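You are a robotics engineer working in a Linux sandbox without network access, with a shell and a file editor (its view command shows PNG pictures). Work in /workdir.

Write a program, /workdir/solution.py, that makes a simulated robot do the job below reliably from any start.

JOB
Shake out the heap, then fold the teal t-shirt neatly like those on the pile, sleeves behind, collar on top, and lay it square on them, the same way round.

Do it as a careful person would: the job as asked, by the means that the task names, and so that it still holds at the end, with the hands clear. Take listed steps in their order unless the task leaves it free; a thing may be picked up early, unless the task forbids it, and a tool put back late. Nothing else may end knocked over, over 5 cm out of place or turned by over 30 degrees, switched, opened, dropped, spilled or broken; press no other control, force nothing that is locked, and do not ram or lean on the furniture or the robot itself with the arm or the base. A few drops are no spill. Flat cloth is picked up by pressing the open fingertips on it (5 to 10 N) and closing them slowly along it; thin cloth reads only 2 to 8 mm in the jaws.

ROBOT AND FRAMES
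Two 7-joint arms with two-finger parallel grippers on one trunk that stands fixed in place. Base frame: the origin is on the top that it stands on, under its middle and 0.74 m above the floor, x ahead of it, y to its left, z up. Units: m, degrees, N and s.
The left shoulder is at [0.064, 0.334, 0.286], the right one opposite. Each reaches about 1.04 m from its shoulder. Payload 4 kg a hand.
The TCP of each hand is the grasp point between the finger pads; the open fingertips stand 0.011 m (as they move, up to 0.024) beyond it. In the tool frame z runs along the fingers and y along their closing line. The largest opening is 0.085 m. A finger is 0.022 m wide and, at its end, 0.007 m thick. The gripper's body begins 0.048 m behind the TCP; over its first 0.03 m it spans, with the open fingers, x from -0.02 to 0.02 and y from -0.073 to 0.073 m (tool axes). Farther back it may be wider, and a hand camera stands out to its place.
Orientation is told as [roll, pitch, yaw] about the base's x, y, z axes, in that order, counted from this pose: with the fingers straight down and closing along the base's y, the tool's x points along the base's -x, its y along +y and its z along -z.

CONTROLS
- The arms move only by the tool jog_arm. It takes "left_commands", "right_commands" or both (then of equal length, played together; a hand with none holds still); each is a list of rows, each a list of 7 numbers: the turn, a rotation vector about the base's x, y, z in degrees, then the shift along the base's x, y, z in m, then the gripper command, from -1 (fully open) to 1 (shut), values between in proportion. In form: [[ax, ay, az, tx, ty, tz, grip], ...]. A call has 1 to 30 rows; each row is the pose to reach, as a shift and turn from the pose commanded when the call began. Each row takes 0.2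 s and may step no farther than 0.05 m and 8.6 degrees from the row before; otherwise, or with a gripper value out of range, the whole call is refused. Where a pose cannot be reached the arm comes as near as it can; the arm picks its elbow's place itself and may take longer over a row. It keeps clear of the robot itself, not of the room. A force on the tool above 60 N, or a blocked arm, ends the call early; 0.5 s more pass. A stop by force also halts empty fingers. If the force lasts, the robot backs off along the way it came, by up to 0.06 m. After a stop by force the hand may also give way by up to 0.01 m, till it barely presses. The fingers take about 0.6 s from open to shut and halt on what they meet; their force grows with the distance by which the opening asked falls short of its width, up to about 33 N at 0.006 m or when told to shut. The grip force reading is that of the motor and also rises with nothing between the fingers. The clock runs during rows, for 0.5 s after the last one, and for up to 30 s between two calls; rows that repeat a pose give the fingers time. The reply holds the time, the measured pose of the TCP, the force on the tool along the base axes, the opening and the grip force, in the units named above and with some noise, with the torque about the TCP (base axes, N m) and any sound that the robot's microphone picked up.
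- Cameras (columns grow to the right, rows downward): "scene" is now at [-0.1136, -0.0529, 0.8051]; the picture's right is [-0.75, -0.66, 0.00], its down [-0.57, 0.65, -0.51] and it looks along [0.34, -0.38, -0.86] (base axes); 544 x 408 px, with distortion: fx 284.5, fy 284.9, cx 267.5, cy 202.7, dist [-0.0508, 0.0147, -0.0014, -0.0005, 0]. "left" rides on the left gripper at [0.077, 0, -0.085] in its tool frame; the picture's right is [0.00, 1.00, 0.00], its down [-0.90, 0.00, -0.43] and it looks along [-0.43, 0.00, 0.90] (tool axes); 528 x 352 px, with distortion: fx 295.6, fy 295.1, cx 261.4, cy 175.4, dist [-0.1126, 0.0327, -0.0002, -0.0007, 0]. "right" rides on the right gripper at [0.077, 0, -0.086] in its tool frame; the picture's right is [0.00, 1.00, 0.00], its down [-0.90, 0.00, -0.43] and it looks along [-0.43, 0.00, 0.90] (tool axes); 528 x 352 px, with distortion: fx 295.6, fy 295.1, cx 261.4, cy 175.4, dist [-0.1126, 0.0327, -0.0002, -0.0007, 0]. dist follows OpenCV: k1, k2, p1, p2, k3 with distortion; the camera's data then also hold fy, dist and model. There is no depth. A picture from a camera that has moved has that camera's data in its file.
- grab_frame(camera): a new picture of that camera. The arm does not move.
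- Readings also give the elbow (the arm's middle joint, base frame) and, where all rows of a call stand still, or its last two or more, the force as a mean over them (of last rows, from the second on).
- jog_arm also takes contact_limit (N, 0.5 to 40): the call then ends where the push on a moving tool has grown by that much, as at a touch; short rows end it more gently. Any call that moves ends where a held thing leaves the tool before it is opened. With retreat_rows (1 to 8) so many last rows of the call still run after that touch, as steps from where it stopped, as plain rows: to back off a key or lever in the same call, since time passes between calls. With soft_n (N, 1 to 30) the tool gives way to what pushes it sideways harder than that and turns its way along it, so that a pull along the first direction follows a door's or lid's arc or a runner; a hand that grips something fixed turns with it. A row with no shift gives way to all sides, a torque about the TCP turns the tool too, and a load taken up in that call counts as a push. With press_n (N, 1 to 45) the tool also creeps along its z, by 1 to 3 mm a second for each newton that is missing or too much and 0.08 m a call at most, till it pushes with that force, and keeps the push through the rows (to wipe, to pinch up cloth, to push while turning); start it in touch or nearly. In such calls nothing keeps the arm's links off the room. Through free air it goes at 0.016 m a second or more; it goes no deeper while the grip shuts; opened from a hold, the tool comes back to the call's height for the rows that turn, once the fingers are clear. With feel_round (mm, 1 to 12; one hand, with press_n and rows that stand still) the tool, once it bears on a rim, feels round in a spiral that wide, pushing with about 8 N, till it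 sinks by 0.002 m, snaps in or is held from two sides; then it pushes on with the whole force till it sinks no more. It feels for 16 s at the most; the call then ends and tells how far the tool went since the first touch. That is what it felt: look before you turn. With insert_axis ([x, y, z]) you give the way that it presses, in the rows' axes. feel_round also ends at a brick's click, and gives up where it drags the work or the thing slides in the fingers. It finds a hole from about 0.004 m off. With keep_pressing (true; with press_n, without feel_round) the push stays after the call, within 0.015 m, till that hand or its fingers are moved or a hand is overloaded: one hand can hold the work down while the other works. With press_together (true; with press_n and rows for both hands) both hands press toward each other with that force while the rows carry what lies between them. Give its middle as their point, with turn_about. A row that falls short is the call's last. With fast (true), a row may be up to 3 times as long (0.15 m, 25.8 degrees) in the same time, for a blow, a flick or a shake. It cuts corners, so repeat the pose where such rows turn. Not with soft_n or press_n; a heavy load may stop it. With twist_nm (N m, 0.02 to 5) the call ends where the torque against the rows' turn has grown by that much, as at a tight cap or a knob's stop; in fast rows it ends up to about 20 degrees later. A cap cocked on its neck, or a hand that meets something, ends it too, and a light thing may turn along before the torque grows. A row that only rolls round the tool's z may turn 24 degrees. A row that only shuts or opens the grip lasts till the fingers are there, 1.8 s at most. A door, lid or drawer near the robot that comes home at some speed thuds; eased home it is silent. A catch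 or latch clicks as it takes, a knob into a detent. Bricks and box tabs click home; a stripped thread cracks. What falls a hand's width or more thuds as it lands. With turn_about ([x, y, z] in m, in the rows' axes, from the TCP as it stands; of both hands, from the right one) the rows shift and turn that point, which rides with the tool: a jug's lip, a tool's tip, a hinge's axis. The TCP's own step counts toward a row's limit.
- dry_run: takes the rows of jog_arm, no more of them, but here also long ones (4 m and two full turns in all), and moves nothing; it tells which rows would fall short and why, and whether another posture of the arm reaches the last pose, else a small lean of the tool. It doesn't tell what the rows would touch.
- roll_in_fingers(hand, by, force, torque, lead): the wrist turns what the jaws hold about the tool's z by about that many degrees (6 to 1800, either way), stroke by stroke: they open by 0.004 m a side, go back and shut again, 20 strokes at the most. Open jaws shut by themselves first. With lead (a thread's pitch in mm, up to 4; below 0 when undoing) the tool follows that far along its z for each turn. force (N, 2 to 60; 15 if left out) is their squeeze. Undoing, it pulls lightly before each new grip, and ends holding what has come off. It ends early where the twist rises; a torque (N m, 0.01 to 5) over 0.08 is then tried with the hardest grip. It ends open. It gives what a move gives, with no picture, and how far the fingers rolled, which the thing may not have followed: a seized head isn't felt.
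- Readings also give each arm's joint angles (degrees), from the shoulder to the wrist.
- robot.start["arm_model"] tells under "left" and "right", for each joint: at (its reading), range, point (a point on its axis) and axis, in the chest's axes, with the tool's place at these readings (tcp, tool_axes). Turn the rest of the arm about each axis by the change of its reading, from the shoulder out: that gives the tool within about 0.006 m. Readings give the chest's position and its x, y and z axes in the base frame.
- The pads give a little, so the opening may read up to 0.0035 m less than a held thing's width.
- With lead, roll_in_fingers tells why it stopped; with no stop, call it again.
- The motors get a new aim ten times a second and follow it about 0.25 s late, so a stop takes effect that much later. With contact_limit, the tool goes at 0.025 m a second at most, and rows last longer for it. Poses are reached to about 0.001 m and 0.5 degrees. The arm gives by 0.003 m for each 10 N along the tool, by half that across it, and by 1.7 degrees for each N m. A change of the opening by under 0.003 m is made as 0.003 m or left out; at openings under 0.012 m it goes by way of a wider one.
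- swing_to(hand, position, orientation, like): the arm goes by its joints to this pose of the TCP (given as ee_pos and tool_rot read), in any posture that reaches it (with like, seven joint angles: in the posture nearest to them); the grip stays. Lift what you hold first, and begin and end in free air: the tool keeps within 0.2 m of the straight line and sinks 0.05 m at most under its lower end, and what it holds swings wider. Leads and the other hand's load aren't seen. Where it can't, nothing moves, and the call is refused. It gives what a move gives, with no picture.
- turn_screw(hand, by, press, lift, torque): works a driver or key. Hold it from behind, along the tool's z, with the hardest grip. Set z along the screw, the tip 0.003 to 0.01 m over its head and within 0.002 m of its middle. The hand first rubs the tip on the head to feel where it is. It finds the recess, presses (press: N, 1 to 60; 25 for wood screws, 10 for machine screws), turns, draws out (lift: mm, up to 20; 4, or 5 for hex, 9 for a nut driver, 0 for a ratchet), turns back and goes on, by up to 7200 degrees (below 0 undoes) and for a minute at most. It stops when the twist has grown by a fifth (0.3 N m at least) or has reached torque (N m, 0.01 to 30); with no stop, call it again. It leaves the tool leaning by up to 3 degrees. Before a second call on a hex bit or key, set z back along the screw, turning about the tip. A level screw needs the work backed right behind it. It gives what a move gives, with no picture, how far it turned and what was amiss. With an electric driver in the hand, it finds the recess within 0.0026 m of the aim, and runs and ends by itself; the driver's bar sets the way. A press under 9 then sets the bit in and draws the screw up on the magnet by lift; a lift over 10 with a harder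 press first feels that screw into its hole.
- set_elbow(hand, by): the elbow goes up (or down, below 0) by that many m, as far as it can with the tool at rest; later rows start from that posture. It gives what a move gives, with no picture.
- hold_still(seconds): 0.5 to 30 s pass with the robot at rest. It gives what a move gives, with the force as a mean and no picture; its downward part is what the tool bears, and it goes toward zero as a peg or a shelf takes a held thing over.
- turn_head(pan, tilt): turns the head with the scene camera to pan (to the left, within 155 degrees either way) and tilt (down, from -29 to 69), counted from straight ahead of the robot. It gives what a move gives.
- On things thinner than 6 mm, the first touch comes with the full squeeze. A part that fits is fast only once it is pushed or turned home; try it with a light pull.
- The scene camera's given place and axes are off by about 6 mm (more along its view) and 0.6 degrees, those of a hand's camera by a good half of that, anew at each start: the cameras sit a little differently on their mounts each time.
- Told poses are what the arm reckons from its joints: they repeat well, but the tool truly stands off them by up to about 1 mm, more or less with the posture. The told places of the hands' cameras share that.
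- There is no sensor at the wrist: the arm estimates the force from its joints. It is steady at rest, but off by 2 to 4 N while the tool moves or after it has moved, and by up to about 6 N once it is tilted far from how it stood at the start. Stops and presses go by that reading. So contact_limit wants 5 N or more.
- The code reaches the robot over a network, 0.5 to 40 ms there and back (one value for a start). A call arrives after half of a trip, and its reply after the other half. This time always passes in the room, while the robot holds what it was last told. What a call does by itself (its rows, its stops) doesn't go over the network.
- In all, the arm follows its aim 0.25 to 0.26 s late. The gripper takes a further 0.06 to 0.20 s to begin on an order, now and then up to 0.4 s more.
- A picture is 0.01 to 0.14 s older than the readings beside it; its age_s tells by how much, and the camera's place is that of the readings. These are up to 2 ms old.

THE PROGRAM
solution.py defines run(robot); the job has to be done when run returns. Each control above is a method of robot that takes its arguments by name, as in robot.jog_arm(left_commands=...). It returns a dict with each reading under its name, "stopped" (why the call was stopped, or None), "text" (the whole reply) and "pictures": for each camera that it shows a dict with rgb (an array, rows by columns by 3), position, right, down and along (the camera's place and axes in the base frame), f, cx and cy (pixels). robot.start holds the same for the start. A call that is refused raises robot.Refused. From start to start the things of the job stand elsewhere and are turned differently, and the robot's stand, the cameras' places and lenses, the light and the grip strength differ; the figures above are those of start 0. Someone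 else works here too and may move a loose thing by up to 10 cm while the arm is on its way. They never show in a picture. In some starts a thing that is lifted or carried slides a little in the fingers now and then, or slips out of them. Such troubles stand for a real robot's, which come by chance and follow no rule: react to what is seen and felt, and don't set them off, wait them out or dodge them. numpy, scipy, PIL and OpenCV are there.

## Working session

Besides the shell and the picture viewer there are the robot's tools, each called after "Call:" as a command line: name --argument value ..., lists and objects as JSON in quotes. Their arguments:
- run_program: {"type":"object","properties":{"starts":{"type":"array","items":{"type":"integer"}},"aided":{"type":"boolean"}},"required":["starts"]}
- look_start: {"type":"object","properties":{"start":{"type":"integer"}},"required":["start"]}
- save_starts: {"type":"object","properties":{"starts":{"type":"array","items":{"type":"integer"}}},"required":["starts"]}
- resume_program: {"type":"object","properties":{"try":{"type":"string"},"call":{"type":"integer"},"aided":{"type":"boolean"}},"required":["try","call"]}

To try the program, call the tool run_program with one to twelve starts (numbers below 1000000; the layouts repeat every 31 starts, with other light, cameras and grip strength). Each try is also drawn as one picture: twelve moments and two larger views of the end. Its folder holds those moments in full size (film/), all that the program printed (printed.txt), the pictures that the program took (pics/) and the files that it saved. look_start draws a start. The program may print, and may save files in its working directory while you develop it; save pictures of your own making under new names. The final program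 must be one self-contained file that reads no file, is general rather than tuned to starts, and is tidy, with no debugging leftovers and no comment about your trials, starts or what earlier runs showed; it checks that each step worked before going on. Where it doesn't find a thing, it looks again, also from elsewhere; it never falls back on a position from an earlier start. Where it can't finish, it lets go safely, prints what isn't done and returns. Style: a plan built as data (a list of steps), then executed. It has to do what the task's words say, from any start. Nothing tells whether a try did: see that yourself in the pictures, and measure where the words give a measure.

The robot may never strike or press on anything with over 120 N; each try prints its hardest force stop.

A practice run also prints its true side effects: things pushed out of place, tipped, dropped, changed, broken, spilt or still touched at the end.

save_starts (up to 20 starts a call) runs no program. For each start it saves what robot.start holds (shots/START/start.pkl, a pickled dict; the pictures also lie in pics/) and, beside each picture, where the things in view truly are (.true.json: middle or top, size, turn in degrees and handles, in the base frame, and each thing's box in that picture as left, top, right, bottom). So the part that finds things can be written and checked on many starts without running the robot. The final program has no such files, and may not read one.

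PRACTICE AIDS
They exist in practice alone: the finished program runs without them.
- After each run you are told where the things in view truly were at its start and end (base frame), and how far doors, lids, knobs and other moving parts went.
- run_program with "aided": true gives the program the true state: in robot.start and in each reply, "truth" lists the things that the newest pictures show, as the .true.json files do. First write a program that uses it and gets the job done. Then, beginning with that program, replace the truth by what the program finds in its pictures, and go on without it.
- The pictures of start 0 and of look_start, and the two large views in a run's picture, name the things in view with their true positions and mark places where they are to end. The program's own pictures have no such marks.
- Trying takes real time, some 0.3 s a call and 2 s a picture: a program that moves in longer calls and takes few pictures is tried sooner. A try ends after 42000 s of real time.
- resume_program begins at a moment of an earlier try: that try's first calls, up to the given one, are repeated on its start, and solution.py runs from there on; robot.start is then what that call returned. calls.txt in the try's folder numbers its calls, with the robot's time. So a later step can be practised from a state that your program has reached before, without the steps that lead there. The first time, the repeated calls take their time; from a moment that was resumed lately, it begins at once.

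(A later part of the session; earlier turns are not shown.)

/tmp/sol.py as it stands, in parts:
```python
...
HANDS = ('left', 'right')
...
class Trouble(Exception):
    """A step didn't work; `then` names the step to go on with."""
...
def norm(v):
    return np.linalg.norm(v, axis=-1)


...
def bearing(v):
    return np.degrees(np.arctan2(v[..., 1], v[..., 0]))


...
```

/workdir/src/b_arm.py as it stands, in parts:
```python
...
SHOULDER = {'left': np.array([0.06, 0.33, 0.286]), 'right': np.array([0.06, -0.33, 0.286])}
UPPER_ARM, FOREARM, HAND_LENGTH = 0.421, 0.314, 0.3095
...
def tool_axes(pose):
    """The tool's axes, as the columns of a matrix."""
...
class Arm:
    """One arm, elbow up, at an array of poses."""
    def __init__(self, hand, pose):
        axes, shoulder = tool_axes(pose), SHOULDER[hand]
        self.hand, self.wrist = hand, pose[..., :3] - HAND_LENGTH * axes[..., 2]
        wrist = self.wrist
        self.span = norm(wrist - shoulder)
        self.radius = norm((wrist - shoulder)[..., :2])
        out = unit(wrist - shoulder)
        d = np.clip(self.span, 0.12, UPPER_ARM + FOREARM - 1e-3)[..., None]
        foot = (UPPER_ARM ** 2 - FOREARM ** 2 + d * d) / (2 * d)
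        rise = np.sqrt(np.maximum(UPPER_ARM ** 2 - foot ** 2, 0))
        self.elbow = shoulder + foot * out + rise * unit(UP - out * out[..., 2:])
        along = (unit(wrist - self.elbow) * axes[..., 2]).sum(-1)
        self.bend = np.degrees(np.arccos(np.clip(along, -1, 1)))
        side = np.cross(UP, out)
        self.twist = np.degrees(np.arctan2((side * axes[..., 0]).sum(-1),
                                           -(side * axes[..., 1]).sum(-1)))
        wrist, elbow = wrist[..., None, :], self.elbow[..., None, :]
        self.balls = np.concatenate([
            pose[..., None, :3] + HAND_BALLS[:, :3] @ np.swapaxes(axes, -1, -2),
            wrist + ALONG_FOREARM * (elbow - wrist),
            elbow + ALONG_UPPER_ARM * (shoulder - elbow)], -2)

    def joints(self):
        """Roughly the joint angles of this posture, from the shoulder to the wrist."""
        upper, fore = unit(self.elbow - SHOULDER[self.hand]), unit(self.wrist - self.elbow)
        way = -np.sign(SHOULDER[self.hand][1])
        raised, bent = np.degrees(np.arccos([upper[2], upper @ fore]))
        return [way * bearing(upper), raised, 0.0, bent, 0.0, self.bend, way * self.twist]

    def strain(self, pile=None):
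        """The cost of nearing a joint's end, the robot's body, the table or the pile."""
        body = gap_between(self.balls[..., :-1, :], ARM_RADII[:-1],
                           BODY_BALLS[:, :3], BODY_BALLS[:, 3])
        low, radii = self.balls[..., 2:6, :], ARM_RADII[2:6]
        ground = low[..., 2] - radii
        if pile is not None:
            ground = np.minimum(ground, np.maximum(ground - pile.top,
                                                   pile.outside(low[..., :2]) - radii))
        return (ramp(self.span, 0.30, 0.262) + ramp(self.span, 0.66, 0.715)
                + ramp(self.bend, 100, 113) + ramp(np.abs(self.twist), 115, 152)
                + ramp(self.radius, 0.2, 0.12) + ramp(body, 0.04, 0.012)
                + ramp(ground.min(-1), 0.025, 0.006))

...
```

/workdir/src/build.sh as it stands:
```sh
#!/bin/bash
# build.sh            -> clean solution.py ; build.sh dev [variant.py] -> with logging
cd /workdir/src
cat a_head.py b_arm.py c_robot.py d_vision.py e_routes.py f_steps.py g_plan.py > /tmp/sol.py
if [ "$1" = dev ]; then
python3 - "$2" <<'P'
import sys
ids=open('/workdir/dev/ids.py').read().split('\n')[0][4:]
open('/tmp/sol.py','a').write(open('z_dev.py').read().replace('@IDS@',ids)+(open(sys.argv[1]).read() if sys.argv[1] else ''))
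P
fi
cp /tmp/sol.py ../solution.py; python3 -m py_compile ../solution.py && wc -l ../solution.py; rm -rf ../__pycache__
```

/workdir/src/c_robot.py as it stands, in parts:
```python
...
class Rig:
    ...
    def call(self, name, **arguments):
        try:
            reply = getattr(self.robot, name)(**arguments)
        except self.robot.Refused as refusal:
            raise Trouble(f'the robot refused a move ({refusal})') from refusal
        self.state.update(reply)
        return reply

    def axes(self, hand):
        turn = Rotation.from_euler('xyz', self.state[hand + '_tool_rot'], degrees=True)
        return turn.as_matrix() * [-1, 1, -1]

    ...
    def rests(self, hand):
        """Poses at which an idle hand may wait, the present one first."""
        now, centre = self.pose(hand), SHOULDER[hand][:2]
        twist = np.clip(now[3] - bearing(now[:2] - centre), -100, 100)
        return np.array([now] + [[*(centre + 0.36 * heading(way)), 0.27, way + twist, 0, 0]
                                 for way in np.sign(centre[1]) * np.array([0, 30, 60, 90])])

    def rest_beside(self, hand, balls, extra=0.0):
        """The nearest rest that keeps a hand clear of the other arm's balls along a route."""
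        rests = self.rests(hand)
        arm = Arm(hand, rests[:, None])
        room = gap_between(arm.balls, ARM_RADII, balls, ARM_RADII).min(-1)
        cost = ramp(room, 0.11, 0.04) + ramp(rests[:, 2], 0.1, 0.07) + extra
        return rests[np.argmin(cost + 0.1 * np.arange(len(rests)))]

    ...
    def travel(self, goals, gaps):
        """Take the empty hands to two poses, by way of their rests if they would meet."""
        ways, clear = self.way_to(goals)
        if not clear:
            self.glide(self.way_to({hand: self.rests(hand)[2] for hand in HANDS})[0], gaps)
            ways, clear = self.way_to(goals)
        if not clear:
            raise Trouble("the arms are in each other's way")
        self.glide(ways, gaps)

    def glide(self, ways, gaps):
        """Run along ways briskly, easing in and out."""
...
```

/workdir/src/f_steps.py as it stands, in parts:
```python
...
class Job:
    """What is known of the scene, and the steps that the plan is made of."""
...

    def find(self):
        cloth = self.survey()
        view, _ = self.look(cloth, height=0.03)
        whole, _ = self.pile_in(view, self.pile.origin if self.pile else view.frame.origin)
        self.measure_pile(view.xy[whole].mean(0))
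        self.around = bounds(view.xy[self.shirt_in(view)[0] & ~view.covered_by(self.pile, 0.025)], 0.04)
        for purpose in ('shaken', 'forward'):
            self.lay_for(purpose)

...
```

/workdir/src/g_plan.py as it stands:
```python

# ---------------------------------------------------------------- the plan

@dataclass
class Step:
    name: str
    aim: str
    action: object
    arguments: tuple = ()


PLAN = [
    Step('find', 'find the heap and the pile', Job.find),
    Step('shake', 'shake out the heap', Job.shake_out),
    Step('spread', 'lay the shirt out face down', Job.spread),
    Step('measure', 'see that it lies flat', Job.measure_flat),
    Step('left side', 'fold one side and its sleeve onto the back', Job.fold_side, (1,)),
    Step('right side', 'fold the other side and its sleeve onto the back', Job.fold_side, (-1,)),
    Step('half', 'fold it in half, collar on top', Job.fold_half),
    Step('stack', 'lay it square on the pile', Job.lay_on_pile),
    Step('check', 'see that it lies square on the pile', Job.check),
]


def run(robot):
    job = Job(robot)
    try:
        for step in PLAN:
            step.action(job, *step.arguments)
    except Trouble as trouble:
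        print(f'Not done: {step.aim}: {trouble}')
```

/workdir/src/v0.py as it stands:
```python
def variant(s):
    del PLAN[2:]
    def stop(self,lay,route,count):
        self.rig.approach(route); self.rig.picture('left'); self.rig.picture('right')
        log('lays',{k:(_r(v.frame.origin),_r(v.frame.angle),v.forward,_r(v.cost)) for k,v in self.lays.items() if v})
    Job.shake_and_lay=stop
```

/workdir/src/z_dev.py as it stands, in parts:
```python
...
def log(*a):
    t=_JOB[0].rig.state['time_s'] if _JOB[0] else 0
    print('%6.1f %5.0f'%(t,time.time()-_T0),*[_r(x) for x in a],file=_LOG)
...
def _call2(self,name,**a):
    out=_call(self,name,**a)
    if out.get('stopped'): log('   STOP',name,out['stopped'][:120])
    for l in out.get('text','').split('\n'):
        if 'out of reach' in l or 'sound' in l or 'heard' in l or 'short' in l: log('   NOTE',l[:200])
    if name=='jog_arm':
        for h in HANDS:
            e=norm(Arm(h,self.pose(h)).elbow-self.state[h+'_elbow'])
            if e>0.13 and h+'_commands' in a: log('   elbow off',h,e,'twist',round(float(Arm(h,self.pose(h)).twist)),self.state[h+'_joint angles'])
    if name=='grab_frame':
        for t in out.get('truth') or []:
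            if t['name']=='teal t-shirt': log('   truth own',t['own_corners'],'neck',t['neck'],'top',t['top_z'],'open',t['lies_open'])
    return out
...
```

Call:
run_program --starts '[0,1,2,3,5,7,21,11]' --aided true

```text
start 0: the program ran to its end; ended at 24 s after 9 calls; force stops 0; side effects: none; picture: runs/012_start0/film.png
truly, at the start (base frame, m): teal t-shirt middle [0.439, -0.367, 0.031], its own corners (two of the hem, then the upper outer ends) [[0.467, -0.294, 0.001], [0.444, -0.363, 0.002], [0.326, -0.368, 0.001], [0.531, -0.352, 0.001]], the middle of its top edge [0.38, -0.432, 0.005], 21% lying open; folded teal t-shirt middle [0.241, -0.564, 0.031], turned 128.0 degrees; folded teal t-shirt middle [0.233, -0.552, 0.01], turned 125.0 degrees
truly, at the end (base frame, m): teal t-shirt middle [0.439, -0.367, 0.031], its own corners (two of the hem, then the upper outer ends) [[0.467, -0.294, 0.001], [0.444, -0.363, 0.002], [0.326, -0.368, 0.001], [0.531, -0.352, 0.001]], the middle of its top edge [0.38, -0.432, 0.005], 21% lying open

start 1: the program ran to its end; ended at 27 s after 10 calls; force stops 0; side effects: none; picture: runs/012_start1/film.png
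truly, at the start (base frame, m): teal t-shirt middle [0.184, 0.133, 0.031], its own corners (two of the hem, then the upper outer ends) [[0.118, 0.176, 0.001], [0.181, 0.139, 0.002], [0.162, 0.022, 0.001], [0.188, 0.226, 0.001]], the middle of its top edge [0.236, 0.062, 0.005], 20% lying open; folded teal t-shirt middle [0.359, -0.109, 0.031], turned -137.0 degrees; folded teal t-shirt middle [0.35, -0.116, 0.01], turned -140.0 degrees
truly, at the end (base frame, m): teal t-shirt middle [0.184, 0.133, 0.031], its own corners (two of the hem, then the upper outer ends) [[0.118, 0.176, 0.001], [0.181, 0.139, 0.002], [0.162, 0.022, 0.001], [0.188, 0.226, 0.001]], the middle of its top edge [0.236, 0.062, 0.005], 20% lying open; folded teal t-shirt middle [0.359, -0.109, 0.031], turned -137.0 degrees; folded teal t-shirt middle [0.35, -0.116, 0.01], turned -140.0 degrees

start 2: the program ran to its end; ended at 16 s after 2 calls; force stops 0; side effects: none; picture: runs/012_start2/film.png
truly, at the start (base frame, m): teal t-shirt middle [0.195, 0.06, 0.031], its own corners (two of the hem, then the upper outer ends) [[0.121, 0.085, 0.001], [0.191, 0.065, 0.002], [0.202, -0.053, 0.001], [0.176, 0.151, 0.001]], the middle of its top edge [0.263, 0.005, 0.005], 21% lying open; folded teal t-shirt middle [0.382, -0.15, 0.031], turned -138.0 degrees; folded teal t-shirt middle [0.372, -0.157, 0.01], turned -140.0 degrees
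truly, at the end (base frame, m): teal t-shirt middle [0.195, 0.06, 0.031], its own corners (two of the hem, then the upper outer ends) [[0.121, 0.085, 0.001], [0.191, 0.065, 0.002], [0.202, -0.053, 0.001], [0.176, 0.151, 0.001]], the middle of its top edge [0.263, 0.005, 0.005], 21% lying open; folded teal t-shirt middle [0.382, -0.15, 0.031], turned -138.0 degrees; folded teal t-shirt middle [0.372, -0.157, 0.01], turned -140.0 degrees
Not done: find the heap and the pile: the robot refused a move (row 1 steps farther than a row can; nothing moved)

start 3: the program ran to its end; ended at 61 s after 10 calls; force stops 0; side effects: none; picture: runs/012_start3/film.png
truly, at the start (base frame, m): teal t-shirt middle [0.18, 0.149, 0.031], its own corners (two of the hem, then the upper outer ends) [[0.12, 0.198, 0.001], [0.178, 0.155, 0.002], [0.147, 0.041, 0.001], [0.194, 0.241, 0.001]], the middle of its top edge [0.225, 0.073, 0.005], 20% lying open; folded teal t-shirt middle [0.32, -0.06, 0.031], turned -126.0 degrees; folded teal t-shirt middle [0.32, -0.063, 0.01], turned -129.0 degrees
truly, at the end (base frame, m): teal t-shirt middle [0.18, 0.149, 0.031], its own corners (two of the hem, then the upper outer ends) [[0.12, 0.198, 0.001], [0.178, 0.155, 0.002], [0.147, 0.041, 0.001], [0.194, 0.241, 0.001]], the middle of its top edge [0.225, 0.073, 0.005], 20% lying open; folded teal t-shirt middle [0.32, -0.06, 0.031], turned -126.0 degrees; folded teal t-shirt middle [0.32, -0.063, 0.01], turned -129.0 degrees

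start 5: the program ran to its end; ended at 13 s after 6 calls; force stops 0; side effects: none; picture: runs/012_start5/film.png
truly, at the start (base frame, m): teal t-shirt middle [0.587, 0.054, 0.031], its own corners (two of the hem, then the upper outer ends) [[0.573, 0.13, 0.001], [0.589, 0.059, 0.002], [0.491, -0.006, 0.001], [0.657, 0.114, 0.001]], the middle of its top edge [0.571, -0.033, 0.005], 21% lying open; folded teal t-shirt middle [0.596, -0.239, 0.031], turned 180.0 degrees; folded teal t-shirt middle [0.586, -0.238, 0.01], turned 177.0 degrees
truly, at the end (base frame, m): teal t-shirt middle [0.587, 0.054, 0.031], its own corners (two of the hem, then the upper outer ends) [[0.573, 0.13, 0.001], [0.589, 0.059, 0.002], [0.491, -0.006, 0.001], [0.657, 0.114, 0.001]], the middle of its top edge [0.571, -0.033, 0.005], 21% lying open; folded teal t-shirt middle [0.596, -0.239, 0.031], turned 180.0 degrees; folded teal t-shirt middle [0.586, -0.238, 0.01], turned 177.0 degrees

start 7: the program ran to its end; ended at 23 s after 10 calls; force stops 0; side effects: none; picture: runs/012_start7/film.png
truly, at the start (base frame, m): teal t-shirt middle [0.506, 0.031, 0.031], its own corners (two of the hem, then the upper outer ends) [[0.491, 0.107, 0.001], [0.508, 0.037, 0.002], [0.411, -0.031, 0.001], [0.575, 0.093, 0.001]], the middle of its top edge [0.492, -0.056, 0.005], 20% lying open; folded teal t-shirt middle [0.476, -0.238, 0.031], turned -174.0 degrees; folded teal t-shirt middle [0.471, -0.24, 0.01], turned -177.0 degrees
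truly, at the end (base frame, m): teal t-shirt middle [0.506, 0.031, 0.031], its own corners (two of the hem, then the upper outer ends) [[0.491, 0.107, 0.001], [0.508, 0.037, 0.002], [0.411, -0.031, 0.001], [0.575, 0.093, 0.001]], the middle of its top edge [0.492, -0.056, 0.005], 20% lying open; folded teal t-shirt middle [0.476, -0.238, 0.031], turned -174.0 degrees; folded teal t-shirt middle [0.471, -0.24, 0.01], turned -177.0 degrees

start 21: the program ran to its end; ended at 17 s after 2 calls; force stops 0; side effects: none; picture: runs/012_start21/film.png
truly, at the start (base frame, m): teal t-shirt middle [0.167, 0.1, 0.031], its own corners (two of the hem, then the upper outer ends) [[0.094, 0.129, 0.001], [0.163, 0.105, 0.002], [0.168, -0.013, 0.001], [0.152, 0.192, 0.001]], the middle of its top edge [0.232, 0.041, 0.005], 21% lying open; folded teal t-shirt middle [0.397, -0.119, 0.031], turned -124.0 degrees; folded teal t-shirt middle [0.397, -0.122, 0.01], turned -127.0 degrees
truly, at the end (base frame, m): teal t-shirt middle [0.167, 0.1, 0.031], its own corners (two of the hem, then the upper outer ends) [[0.094, 0.129, 0.001], [0.163, 0.105, 0.002], [0.168, -0.013, 0.001], [0.152, 0.192, 0.001]], the middle of its top edge [0.232, 0.041, 0.005], 21% lying open; folded teal t-shirt middle [0.397, -0.119, 0.031], turned -124.0 degrees; folded teal t-shirt middle [0.397, -0.122, 0.01], turned -127.0 degrees
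Not done: find the heap and the pile: the robot refused a move (row 1 steps farther than a row can; nothing moved)

start 11: the program ran to its end; ended at 94 s after 10 calls; force stops 0; side effects: none; picture: runs/012_start11/film.png
truly, at the start (base frame, m): teal t-shirt middle [0.201, 0.138, 0.031], its own corners (two of the hem, then the upper outer ends) [[0.15, 0.197, 0.001], [0.2, 0.144, 0.002], [0.147, 0.038, 0.001], [0.232, 0.225, 0.001]], the middle of its top edge [0.23, 0.055, 0.005], 20% lying open; folded teal t-shirt middle [0.322, -0.145, 0.031], turned -135.0 degrees; folded teal t-shirt middle [0.315, -0.15, 0.01], turned -137.0 degrees
truly, at the end (base frame, m): teal t-shirt middle [0.201, 0.138, 0.031], its own corners (two of the hem, then the upper outer ends) [[0.15, 0.197, 0.001], [0.2, 0.144, 0.002], [0.147, 0.038, 0.001], [0.232, 0.225, 0.001]], the middle of its top edge [0.23, 0.055, 0.005], 20% lying open; folded teal t-shirt middle [0.322, -0.145, 0.031], turned -135.0 degrees; folded teal t-shirt middle [0.315, -0.15, 0.01], turned -137.0 degrees
```

```bash
cd /workdir; for s in 0 5 1 7 2 21 3 11; do echo == $s; grep -v "elbow off" runs/012_start$s/log.txt | cut -c1-230; done
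```

```text
== 0
   0.0     0 STEP find
   0.0     0 start l off 0.005 tw -138 j [42, 32, 0, 50, 0, 98, 138] m [42, 32, 0, 50, 0, 97, 138] | r off 0.023 tw -141 j [-29, 24, 15, 85, -6, 72, -136] m [-39, 24, 0, 85, 0, 72, -141] |
   4.0     4 glide l off 0.021 tw  -93 j [32, 26, 15, 61, -1, 89, 98] m [24, 26, 0, 61, 0, 89, 93] | r off 0.110 tw   66 j [-15, 30, -48, 84, 24, 81, 46] m [14, 22, 0, 85, 0, 76, 66] |
   5.6     6    NOTE right hand out of reach, approached as far as the arm can: row 1
   5.6     6     time_s: 5.6 left_ee_pos: [0.5501, 0.1485, 0.3741] left_tool_rot: [-4.0, -6.2, 63.3] left_contact_force: [-1.3, -1.1, -0.1] left_moment: [0.15, -0.46, 
   5.6     6 elbow l off 0.021 tw  -93 j [32, 26, 15, 61, -1, 89, 98] m [24, 26, 0, 61, 0, 89, 93] | r off 0.057 tw   66 j [-3, 25, -26, 84, 14, 78, 55] m [14, 22, 0, 85, 0, 76, 66] |
   8.1     9 glide l off 0.009 tw  -76 j [9, -1, 34, 94, -22, 82, 79] m [154, 0, 0, 93, 0, 82, 76] | r off 0.086 tw  112 j [6, 37, -36, 66, 28, 111, 102] m [25, 33, 0, 67, 0, 106, 112] |
   9.8    10    NOTE right hand out of reach, approached as far as the arm can: row 1
   9.8    10     time_s: 9.8 left_ee_pos: [0.4207, 0.3706, 0.4086] left_tool_rot: [-0.4, 23.6, 128.8] left_contact_force: [-1.9, 0.5, -0.5] left_moment: [0.14, -0.38, 
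   9.8    10 elbow l off 0.009 tw  -76 j [9, -1, 34, 94, -22, 82, 79] m [154, 0, 0, 93, 0, 82, 76] | r off 0.023 tw  112 j [20, 33, -8, 67, 17, 107, 113] m [25, 33, 0, 67, 0, 106, 112] |
  12.2    13 glide l off 0.065 tw -111 j [18, -14, 26, 104, -2, 90, 101] m [162, 12, 0, 103, 0, 91, 111] | r off 0.002 tw   82 j [16, -6, -7, 111, -3, 59, 85] m [-155, 6, 0, 111, 0, 59, 82] |
  16.2    17 glide l off 0.005 tw   53 j [30, 13, 8, 100, 0, 72, -51] m [24, 13, 0, 100, 0, 72, -53] | r off 0.283 tw -140 j [-110, -37, -60, 110, -26, 84, -87] m [178, 5, 0, 111, 0, 74, -140] |
  19.4    20    NOTE right hand out of reach, approached as far as the arm can: row 1
  19.4    20     time_s: 19.4 left_ee_pos: [0.3909, 0.1916, 0.2656] left_tool_rot: [-4.7, -1.9, -150.9] left_contact_force: [1.4, 0.5, -0.4] left_moment: [0.09, 0.17, 
  19.4    20 elbow l off 0.005 tw   53 j [30, 13, 8, 100, 0, 72, -51] m [24, 13, 0, 100, 0, 72, -53] | r off 0.030 tw -140 j [-49, -6, -41, 110, 4, 74, -135] m [178, 5, 0, 111, 0, 74, -140] |
  22.1    24 glide l off 0.005 tw  -21 j [7, 21, 6, 81, 13, 100, 26] m [3, 21, 0, 81, 0, 101, 21] | r off 0.128 tw   -4 j [-19, 43, -64, 48, 31, 104, -28] m [3, 32, 0, 50, 0, 100, -4] |
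  24.0    26    NOTE right hand out of reach, approached as far as the arm can: row 1
  24.0    26     time_s: 24.0 left_ee_pos: [0.4043, 0.388, 0.3351] left_tool_rot: [-4.2, -26.8, 153.8] left_contact_force: [0.3, -1.4, -0.6] left_moment: [0.49, -0.07,
  24.0    26 elbow l off 0.005 tw  -21 j [7, 21, 6, 81, 13, 100, 26] m [3, 21, 0, 81, 0, 101, 21] | r off 0.061 tw   -4 j [-10, 35, -30, 49, 9, 100, -15] m [3, 32, 0, 50, 0, 100, -4] |
  24.0    26 END
== 5
   0.0     0 STEP find
   0.0     0 start l off 0.128 tw -159 j [-26, 23, -68, 91, 22, 81, 136] m [21, 11, 0, 92, 0, 77, 159] | r off 0.083 tw  156 j [-9, 20, -45, 93, 14, 73, 142] m [24, 15, 0, 95, 0, 71, 156] |
   2.1     2 glide l off 0.070 tw  -80 j [-18, 37, -32, 56, 15, 105, 68] m [-3, 33, 0, 57, 0, 104, 80] | r off 0.027 tw  147 j [-45, 8, -27, 83, -10, 93, 142] m [-22, 7, 0, 84, 0, 94, 147] |
   3.4     4 glide l off 0.074 tw  -55 j [6, 26, -36, 71, 21, 91, 43] m [27, 22, 0, 72, 0, 88, 55] | r off 0.045 tw  149 j [-33, 13, -32, 99, 5, 59, 143] m [-7, 10, 0, 100, 0, 59, 149] |
   5.6     6 glide l off 0.045 tw    6 j [13, 18, -24, 83, 19, 74, -17] m [30, 16, 0, 83, 0, 72, -6] | r off 0.042 tw   55 j [26, 38, 22, 61, -6, 98, 64] m [16, 38, 0, 61, 0, 97, 55] |
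   8.4     9 glide l off 0.022 tw   45 j [21, 7, -22, 89, 20, 100, -45] m [40, 6, 0, 90, 0, 99, -45] | r off 0.165 tw  -94 j [38, 37, 73, 78, -12, 109, -58] m [-2, 24, 0, 77, 0, 108, -94] |
  10.6    12    NOTE right hand out of reach, approached as far as the arm can: row 1
  10.6    12     time_s: 10.6 left_ee_pos: [0.3323, 0.2227, 0.3861] left_tool_rot: [-23.7, 0.6, -177.8] left_contact_force: [2.4, -0.4, 0.8] left_moment: [0.09, 0.23, 
  10.6    12 elbow l off 0.023 tw   45 j [21, 7, -22, 89, 20, 100, -45] m [40, 6, 0, 90, 0, 99, -45] | r off 0.053 tw  -94 j [17, 25, 30, 77, 2, 108, -80] m [-2, 24, 0, 77, 0, 108, -94] |
  12.9    14 glide l off 0.021 tw   62 j [6, 31, -7, 70, 5, 96, -64] m [11, 31, 0, 71, 0, 95, -62] | r off 0.035 tw -125 j [37, 14, 30, 77, -4, 89, -118] m [15, 14, 0, 76, 0, 89, -125] |
  12.9    14 END
== 1
   0.0     0 STEP find
   0.0     0 start l off 0.021 tw  149 j [-8, 9, 27, 96, -4, 76, -144] m [-31, 9, 0, 95, 0, 76, -149] | r off 0.003 tw  132 j [49, 22, 2, 71, -1, 86, 132] m [48, 23, 0, 71, 0, 86, 132] |
   3.2     3 glide l off 0.027 tw  150 j [2, 20, 19, 90, -8, 83, -143] m [-11, 20, 0, 90, 0, 82, -150] | r off 0.001 tw  -10 j [31, 0, 38, 107, -4, 73, -8] m [-7, 2, 0, 106, 0, 73, -10] |
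   4.7     4    fingers l w0.0852 g0 z0.275 F[1.3, -1.8, -0.1] r w0.0852 g0 z0.302 F[0.5, 0.4, 0.2]
   4.7     4 still l off 0.027 tw  150 j [2, 20, 19, 91, -8, 83, -143] m [-11, 20, 0, 90, 0, 82, -150] | r off 0.001 tw  -10 j [31, 1, 38, 107, -4, 73, -8] m [-6, 2, 0, 106, 0, 73, -10] |
   9.4     9 glide l off 0.183 tw  -71 j [-50, 28, -92, 90, 8, 95, 36] m [10, 5, 0, 91, 0, 97, 71] | r off 0.094 tw  -82 j [24, 37, 50, 57, -24, 98, -64] m [2, 32, 0, 56, 0, 95, -82] |
  11.7    12    fingers l w0.0852 g0 z0.378 F[-0.1, -0.4, 1.0] r w0.0852 g0 z0.342 F[1.4, 0.7, -0.3]
  11.7    12 still l off 0.183 tw  -71 j [-50, 28, -92, 90, 8, 95, 36] m [10, 5, 0, 91, 0, 97, 71] | r off 0.094 tw  -82 j [24, 37, 50, 57, -24, 98, -64] m [2, 32, 0, 56, 0, 94, -82] |
  14.4    15 glide l off 0.119 tw   37 j [-88, -15, -63, 98, -17, 100, -15] m [177, 6, 0, 99, 0, 95, -37] | r off 0.007 tw   45 j [0, 3, -5, 116, -9, 46, 51] m [5, 3, 0, 116, 0, 46, 45] |
  15.9    17    fingers l w0.0852 g0 z0.382 F[0.5, -1.8, -1.4] r w0.0852 g0 z0.261 F[2.5, 0.4, 1.1]
  15.9    17 still l off 0.118 tw   37 j [-88, -15, -63, 98, -17, 100, -15] m [177, 5, 0, 99, 0, 95, -37] | r off 0.007 tw   45 j [0, 3, -5, 115, -9, 47, 51] m [5, 3, 0, 115, 0, 47, 45] |
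  19.3    20 glide l off 0.062 tw    5 j [-81, -8, -70, 103, -2, 79, 7] m [-179, 3, 0, 105, 0, 79, -5] | r off 0.033 tw -109 j [8, 31, 22, 53, -16, 108, -103] m [-2, 31, 0, 52, 0, 106, -109] |
  20.8    22    fingers l w0.0852 g0 z0.337 F[1.5, -1.1, -0.6] r w0.0852 g0 z0.384 F[1.1, -1.1, 0.3]
  20.8    22 still l off 0.064 tw    5 j [-81, -8, -70, 103, -2, 79, 7] m [-179, 3, 0, 105, 0, 79, -5] | r off 0.032 tw -108 j [8, 31, 22, 53, -16, 108, -103] m [-2, 31, 0, 52, 0, 106, -108] |
  25.2    27 glide l off 0.366 tw  131 j [-105, -42, -28, 109, -33, 102, -62] m [175, 24, 0, 110, 0, 79, -131] | r off 0.071 tw  123 j [30, -17, 22, 108, 0, 90, 112] m [178, 15, 0, 107, 0, 90, 123] |
  26.7    29    fingers l w0.0852 g0 z0.396 F[1.3, -1.8, 0.2] r w0.0852 g0 z0.373 F[3.8, 1.7, 0.2]
  26.7    29 still l off 0.364 tw  130 j [-105, -42, -28, 109, -33, 101, -62] m [175, 24, 0, 110, 0, 80, -130] | r off 0.071 tw  123 j [30, -17, 22, 108, 0, 90, 112] m [178, 15, 0, 107, 0, 90, 123] |
  26.7    29 END
== 7
   0.0     0 STEP find
   0.0     0 start l off 0.043 tw -159 j [-1, 14, -28, 96, 7, 72, 152] m [21, 12, 0, 97, 0, 71, 159] | r off 0.075 tw  155 j [-7, 18, -45, 80, 13, 86, 142] m [25, 13, 0, 82, 0, 85, 155] |
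   3.3     3 glide l off 0.015 tw  -96 j [-5, 9, -9, 84, 14, 82, 93] m [3, 9, 0, 84, 0, 82, 96] | r off 0.056 tw  -12 j [-37, -14, -26, 102, 0, 95, 0] m [-180, 12, 0, 103, 0, 95, -12] |
   4.8     5    fingers l w0.0852 g0 z0.381 F[0.5, -2.4, -1.3] r w0.0852 g0 z0.386 F[-0.3, 0.4, 0.3]
   4.8     5 still l off 0.015 tw  -97 j [-5, 9, -9, 84, 14, 82, 93] m [3, 9, 0, 84, 0, 82, 97] | r off 0.056 tw  -12 j [-37, -14, -26, 102, 0, 95, 0] m [-180, 12, 0, 103, 0, 95, -12] |
   7.7     8 glide l off 0.085 tw   47 j [-22, -15, -36, 113, 1, 65, -34] m [-152, 12, 0, 114, 0, 67, -47] | r off 0.155 tw -114 j [-128, -22, -95, 105, -31, 60, -80] m [-9, 6, 0, 107, 0, 52, -114] |
   9.2    10    fingers l w0.0852 g0 z0.336 F[3.6, -1.0, 2.9] r w0.0852 g0 z0.286 F[-0.9, 0.4, -0.5]
   9.2    10 still l off 0.083 tw   46 j [-22, -15, -36, 113, 1, 65, -34] m [-152, 12, 0, 114, 0, 67, -46] | r off 0.155 tw -114 j [-128, -22, -94, 106, -31, 60, -80] m [-9, 6, 0, 107, 0, 52, -114] |
  12.8    13 glide l off 0.026 tw  -99 j [-13, 8, -26, 112, -9, 49, 104] m [11, 6, 0, 113, 0, 50, 99] | r off 0.088 tw   84 j [-93, 13, -110, 104, 30, 67, 62] m [-175, 5, 0, 106, 0, 62, 84] |
  14.3    15    fingers l w0.0852 g0 z0.252 F[0.3, 0.2, 1.1] r w0.0852 g0 z0.359 F[0.4, -0.4, 0.2]
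  14.3    15 still l off 0.026 tw  -99 j [-13, 8, -26, 113, -9, 49, 104] m [11, 6, 0, 113, 0, 50, 99] | r off 0.088 tw   84 j [-93, 13, -110, 104, 30, 67, 62] m [-175, 5, 0, 106, 0, 62, 84] |
  17.2    18 glide l off 0.005 tw   27 j [-16, -1, -7, 108, -4, 58, -25] m [172, 1, 0, 109, 0, 58, -27] | r off 0.230 tw  -80 j [-101, -39, -84, 76, -22, 110, -32] m [35, 15, 0, 77, 0, 104, -80] |
  18.7    19    fingers l w0.0852 g0 z0.311 F[2.4, -1.0, -1.8] r w0.0852 g0 z0.389 F[-0.1, -0.6, -0.2]
  18.7    19 still l off 0.005 tw   27 j [-16, -1, -7, 108, -4, 58, -25] m [172, 1, 0, 109, 0, 58, -27] | r off 0.228 tw  -80 j [-101, -39, -84, 76, -22, 110, -32] m [35, 15, 0, 77, 0, 104, -80] |
  21.7    23 glide l off 0.012 tw -116 j [-6, 4, -17, 95, 11, 70, 112] m [11, 3, 0, 95, 0, 69, 116] | r off 0.304 tw -139 j [-94, -44, -61, 82, -39, 104, -82] m [36, 5, 0, 83, 0, 89, -139] |
  23.3    25    fingers l w0.0852 g0 z0.365 F[-0.4, -2.2, 1.0] r w0.0852 g0 z0.414 F[-0.2, -0.4, 0.7]
  23.3    25 still l off 0.012 tw -116 j [-6, 3, -17, 95, 11, 70, 112] m [11, 3, 0, 95, 0, 69, 116] | r off 0.304 tw -139 j [-94, -44, -61, 82, -39, 104, -82] m [36, 5, 0, 83, 0, 89, -139] |
  23.3    25 END
== 2
   0.0     0 STEP find
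   0.0     0 start l off 0.266 tw  179 j [122, -42, 77, 97, 41, 93, 134] m [-1, 9, 0, 96, 0, 75, -179] | r off 0.037 tw  146 j [24, 25, -16, 79, 7, 77, 140] m [34, 24, 0, 79, 0, 76, 146] |
  16.2    14     time_s: 16.2 left_ee_pos: [0.4302, 0.3332, 0.3134] left_tool_rot: [0.2, -0.1, 0.2] left_contact_force: [0.6, -1.4, 1.1] left_moment: [0.24, 0.14, 0.11
  16.2    14 unflipped l off 0.016 tw  180 j [19, 9, 23, 96, -3, 76, -176] m [0, 9, 0, 96, 0, 75, -180] | r off 0.037 tw  146 j [24, 25, -16, 79, 7, 77, 140] m [34, 24, 0, 79, 0, 76, 146] |
  16.2    15 TROUBLE the robot refused a move (row 1 steps farther than a row can; nothing moved) -> None l w0.0851 g0 z0.313 F[0.6, -1.4, 1.1] r w0.0851 g0 z0.287 F[0.0, -0.1, 0.0]
  16.2    15 END
== 21
   0.0     0 STEP find
   0.0     0 start l off 0.233 tw  178 j [118, -37, 82, 99, 36, 87, 141] m [-2, 8, 0, 98, 0, 74, -178] | r off 0.028 tw  141 j [25, 13, -18, 89, 4, 78, 137] m [39, 12, 0, 90, 0, 78, 141] |
  16.5    17     time_s: 16.5 left_ee_pos: [0.4234, 0.3398, 0.3059] left_tool_rot: [-0.1, 0.2, 0.0] left_contact_force: [-1.3, -0.7, 3.1] left_moment: [0.16, -0.12, 0.
  16.5    17 unflipped l off 0.013 tw  178 j [15, 8, 20, 98, -3, 74, -175] m [-2, 9, 0, 97, 0, 74, -178] | r off 0.028 tw  141 j [25, 13, -18, 89, 4, 78, 137] m [39, 12, 0, 90, 0, 78, 141] |
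  16.5    18 TROUBLE the robot refused a move (row 1 steps farther than a row can; nothing moved) -> None l w0.0853 g0 z0.306 F[-1.3, -0.7, 3.1] r w0.0853 g0 z0.323 F[0.1, 0.4, 0.2]
  16.5    18 END
== 3
   0.0     0 STEP find
   0.0     0 start l off 0.037 tw  158 j [12, 10, 41, 90, -7, 82, -150] m [-22, 9, 0, 89, 0, 82, -158] | r off 0.006 tw  133 j [47, 21, 0, 71, 0, 88, 133] m [47, 21, 0, 71, 0, 88, 133] |
   7.4     8     time_s: 7.4 left_ee_pos: [0.28, 0.2022, 0.3859] left_tool_rot: [0.4, 6.0, -150.5] left_contact_force: [-0.2, 0.1, 0.7] left_moment: [0.04, 0.14, 0.05]
  10.4    12     time_s: 10.4 left_ee_pos: [0.28, 0.2022, 0.386] left_tool_rot: [0.4, 6.0, -150.5] left_contact_force: [-0.2, 0.1, 0.7] left_moment: [0.06, 0.14, 0.05]
  10.4    12 swung l off 0.259 tw   66 j [-62, -32, -50, 100, -24, 95, -17] m [-143, 10, 0, 102, 0, 86, -66] | r off 0.013 tw   87 j [17, 26, 10, 70, 8, 83, 89] m [12, 26, 0, 70, 0, 84, 87] |
  18.7    20     time_s: 18.7 left_ee_pos: [0.3546, 0.3328, 0.3725] left_tool_rot: [-20.4, -0.4, 79.1] left_contact_force: [1.0, -1.0, 0.3] left_moment: [0.09, 0.26, 0
  20.9    23     time_s: 20.9 left_ee_pos: [0.3545, 0.333, 0.3726] left_tool_rot: [-20.4, -0.4, 79.1] left_contact_force: [1.0, -1.1, 0.3] left_moment: [0.1, 0.26, 0.0
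  20.9    23 swung l off 0.423 tw -106 j [110, -52, 36, 113, 48, 101, 31] m [174, 17, 0, 112, 0, 66, 106] | r off 0.014 tw   84 j [18, 17, 12, 86, 14, 79, 84] m [9, 17, 0, 85, 0, 80, 84] |
  26.2    28     time_s: 26.2 left_ee_pos: [0.5481, 0.2429, 0.3312] left_tool_rot: [-13.1, -1.3, 52.9] left_contact_force: [-0.9, -0.5, 0.7] left_moment: [-0.15, 0.0, 
  35.4    38     time_s: 35.4 left_ee_pos: [0.5479, 0.2426, 0.3313] left_tool_rot: [-13.1, -1.3, 52.8] left_contact_force: [-0.9, -0.4, 0.6] left_moment: [-0.16, 0.0, 
  35.4    38 swung l off 0.008 tw -120 j [5, 17, -2, 84, -5, 68, 122] m [7, 17, 0, 83, 0, 68, 120] | r off 0.013 tw  -57 j [39, 10, 18, 96, 20, 51, -69] m [25, 10, 0, 96, 0, 52, -57] |
  44.5    47     time_s: 44.5 left_ee_pos: [0.3129, 0.3341, 0.3778] left_tool_rot: [-26.0, 1.7, -156.4] left_contact_force: [-0.5, 1.3, -0.4] left_moment: [-0.11, -0.0
  50.8    53     time_s: 50.8 left_ee_pos: [0.3129, 0.3342, 0.3779] left_tool_rot: [-26.0, 1.7, -156.3] left_contact_force: [-0.5, 1.3, -0.4] left_moment: [-0.09, -0.0
  50.8    53 swung l off 0.005 tw   50 j [27, 2, 5, 97, 19, 98, -46] m [22, 2, 0, 97, 0, 99, -50] | r off 0.028 tw   39 j [-9, 16, -16, 75, -20, 75, 42] m [2, 15, 0, 76, 0, 77, 39] |
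  56.6    58     time_s: 56.6 left_ee_pos: [0.5256, 0.3457, 0.2593] left_tool_rot: [-7.8, 12.9, 132.2] left_contact_force: [-0.9, 1.0, 0.9] left_moment: [-0.23, -0.01,
  60.6    62     time_s: 60.6 left_ee_pos: [0.5255, 0.3455, 0.2594] left_tool_rot: [-7.8, 12.9, 132.2] left_contact_force: [-1.0, 1.0, 1.0] left_moment: [-0.24, -0.01,
  60.6    62 swung l off 0.014 tw  -52 j [-10, 15, -5, 101, -5, 51, 55] m [-6, 15, 0, 101, 0, 51, 52] | r off 0.400 tw  -95 j [-86, -50, -44, 132, -39, 60, -17] m [-156, 14, 0, 133, 0, 55, -95] |
  60.6    62 END
== 11
   0.0     0 STEP find
   0.0     0 start l off 0.071 tw  164 j [24, 16, 55, 84, -13, 87, -150] m [-16, 12, 0, 83, 0, 85, -164] | r off 0.006 tw  134 j [46, 20, 0, 76, 0, 84, 134] m [46, 20, 0, 76, 0, 84, 134] |
  14.2    13     time_s: 14.2 left_ee_pos: [0.2952, 0.2702, 0.3518] left_tool_rot: [5.4, -4.7, 10.4] left_contact_force: [0.4, -0.3, 0.4] left_moment: [0.15, 0.13, 0.0
  20.9    18     time_s: 20.9 left_ee_pos: [0.2953, 0.27, 0.3519] left_tool_rot: [5.4, -4.7, 10.4] left_contact_force: [0.4, -0.3, 0.3] left_moment: [0.15, 0.15, 0.08]
  20.9    18 swung l off 0.150 tw -146 j [-78, 22, -124, 107, 25, 88, 119] m [-157, 10, 0, 108, 0, 82, 146] | r off 0.005 tw   20 j [26, 5, 0, 86, -9, 106, 17] m [26, 5, 0, 86, 0, 106, 20] |
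  33.5    30     time_s: 33.5 left_ee_pos: [0.4816, 0.212, 0.2732] left_tool_rot: [-9.1, 4.9, -76.8] left_contact_force: [1.0, 0.0, 0.3] left_moment: [-0.02, 0.35, 0.0
  40.7    37     time_s: 40.7 left_ee_pos: [0.4817, 0.2119, 0.2733] left_tool_rot: [-9.1, 4.9, -76.8] left_contact_force: [1.0, 0.0, 0.3] left_moment: [-0.03, 0.34, 0.
  40.7    37 swung l off 0.004 tw  119 j [16, 27, 1, 78, 0, 85, -119] m [16, 27, 0, 78, 0, 85, -119] | r off 0.014 tw -106 j [-2, 28, -5, 51, -6, 106, -110] m [0, 27, 0, 51, 0, 106, -106] |
  47.0    42     time_s: 47.0 left_ee_pos: [0.3734, 0.2936, 0.29] left_tool_rot: [17.0, -6.2, -72.1] left_contact_force: [-1.7, -1.1, 0.8] left_moment: [0.08, -0.11, 0
  59.8    54     time_s: 59.8 left_ee_pos: [0.3733, 0.2935, 0.2899] left_tool_rot: [17.0, -6.3, -72.1] left_contact_force: [-1.7, -1.2, 0.8] left_moment: [0.08, -0.12,
  59.8    54 swung l off 0.421 tw  117 j [-111, -54, -46, 120, -54, 95, -40] m [-171, 10, 0, 122, 0, 50, -117] | r off 0.010 tw  129 j [11, 17, -3, 96, -5, 75, 129] m [14, 17, 0, 96, 0, 75, 129] |
  66.8    60     time_s: 66.8 left_ee_pos: [0.4859, 0.1921, 0.4029] left_tool_rot: [3.7, 3.9, 78.2] left_contact_force: [-2.3, -1.0, 0.5] left_moment: [0.23, -0.39, 0.
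  72.6    65     time_s: 72.6 left_ee_pos: [0.4858, 0.1923, 0.4032] left_tool_rot: [3.6, 3.9, 78.2] left_contact_force: [-2.2, -0.9, 0.5] left_moment: [0.24, -0.38, 0.
  72.6    65 swung l off 0.009 tw  -87 j [14, 21, -2, 62, -3, 100, 86] m [15, 21, 0, 63, 0, 99, 87] | r off 0.410 tw   52 j [-102, -50, -37, 103, -49, 104, 126] m [-159, 14, 0, 104, 0, 71, 52] |
  83.3    74     time_s: 83.3 left_ee_pos: [0.3056, 0.3987, 0.3283] left_tool_rot: [-5.0, -7.1, -110.8] left_contact_force: [1.0, -0.1, 0.2] left_moment: [-0.1, 0.26, 
  94.3    84     time_s: 94.3 left_ee_pos: [0.3056, 0.3987, 0.3284] left_tool_rot: [-5.0, -7.1, -110.8] left_contact_force: [0.9, -0.1, 0.3] left_moment: [-0.1, 0.25, 
  94.3    84 swung l off 0.346 tw   50 j [100, -49, 59, 106, 32, 103, -113] m [162, 1, 0, 104, 0, 85, -50] | r off 0.003 tw  -73 j [10, 12, 2, 98, 9, 50, -78] m [9, 12, 0, 99, 0, 50, -73] |
  94.3    84 END
```

View /workdir/runs/012_start0/film.png

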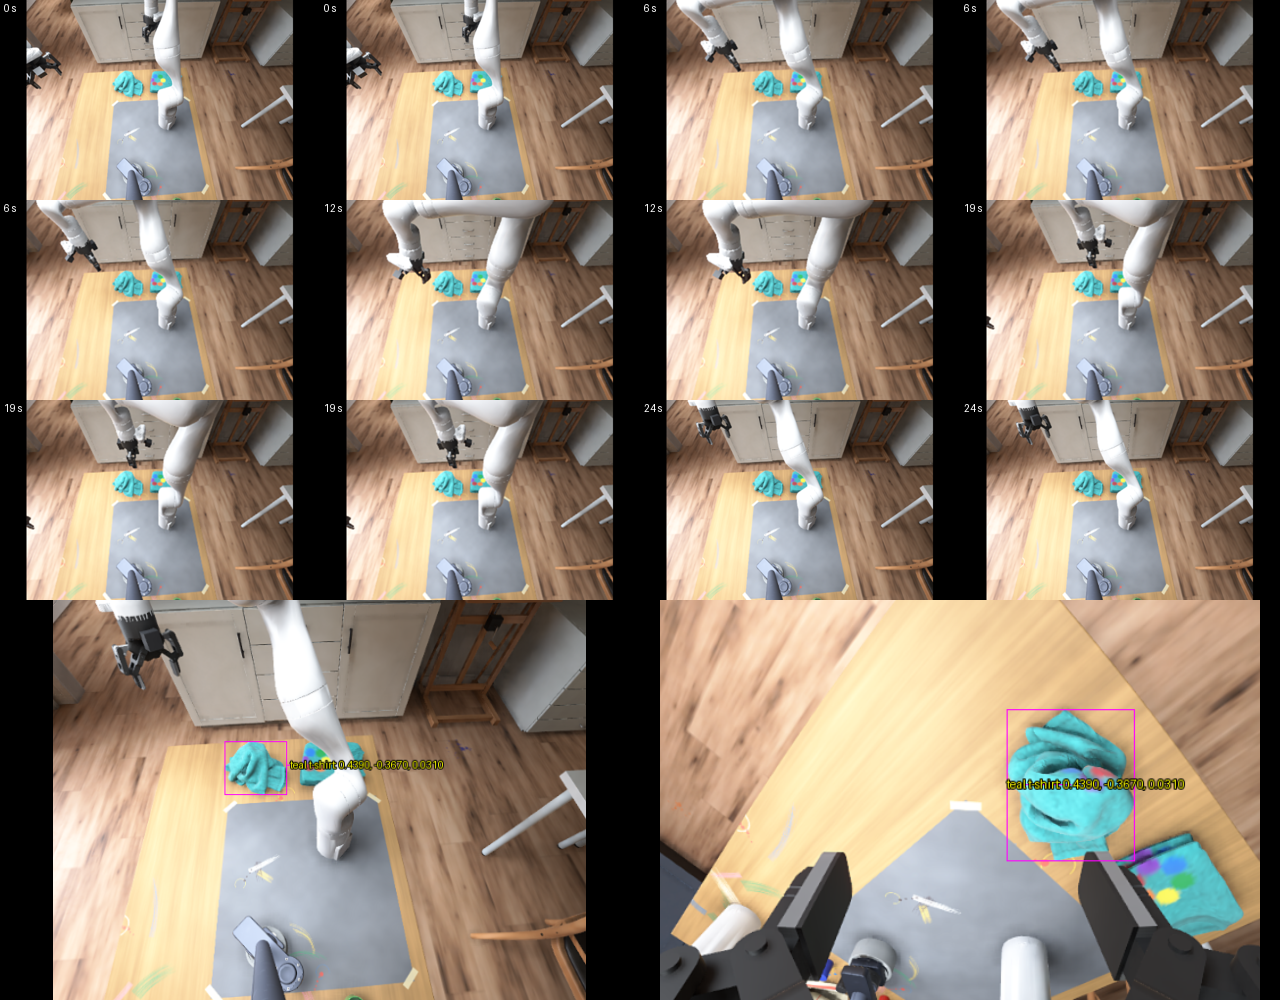

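```bash
cd /workdir/src; python3 - <<'P'
s=open('b_arm.py').read()
a=s.index('    def joints(self):'); b=s.index('    def strain(self')
s=s[:a]+s[b:]
s=s.replace("        self.hand, self.wrist = hand, pose[..., :3] - HAND_LENGTH * axes[..., 2]\n        wrist = self.wrist\n","        wrist = pose[..., :3] - HAND_LENGTH * axes[..., 2]\n")
open('b_arm.py','w').write(s)
s=open('c_robot.py').read()
s=s.replace('''    def rest_beside(self''','''    def stand_ready(self):
        """Swing both arms into the posture that the routes reckon with: elbow up, wrist unwound."""
        for hand in HANDS:
            pose = self.rests(hand)[2]
            pose[3] = bearing(pose[:2] - SHOULDER[hand][:2])
            turn = Rotation.from_matrix(tool_axes(pose) * [-1, 1, -1])
            self.call('swing_to', hand=hand, position=pose[:3].tolist(),
                      orientation=turn.as_euler('xyz', degrees=True).tolist(),
                      like=[-abs(pose[3]), 7, 0, 106, 0, 67, 0])

    def raise_elbows(self):
        """Undo the sideways drift that the elbows pick up as the wrists turn."""
        for hand in HANDS:
            if norm(Arm(hand, self.pose(hand)).elbow - self.state[hand + '_elbow']) > 0.14:
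                self.call('set_elbow', hand=hand, by=0.2)

    def rest_beside(self''')
s=s.replace('''            raise Trouble("the arms are in each other's way")
        self.glide(ways, gaps)
''','''            raise Trouble("the arms are in each other's way")
        self.glide(ways, gaps)
        self.raise_elbows()
''')
open('c_robot.py','w').write(s)
s=open('f_steps.py').read()
s=s.replace('''    def find(self):
''','''    def get_ready(self):
        self.rig.stand_ready()

    def find(self):
''')
open('f_steps.py','w').write(s)
s=open('g_plan.py').read()
s=s.replace("PLAN = [\n","PLAN = [\n    Step('ready', 'bring the arms into their working posture', Job.get_ready),\n")
open('g_plan.py','w').write(s)
s=open('z_dev.py').read()
s=s.replace("    if name=='jog_arm':\n","    if name in ('swing_to','set_elbow'): log('  ',name,a['hand'],self.state[a['hand']+'_joint angles'])\n    if name=='jog_arm':\n")
s=s.replace("if 'out of reach' in l or","if name!='set_elbow' and 'out of reach' in l or")
open('z_dev.py','w').write(s)
P
sed -i 's/del PLAN\[2:\]/del PLAN[3:]/' v0.py; ./build.sh dev v0.py
```

```text
1374 ../solution.py
```

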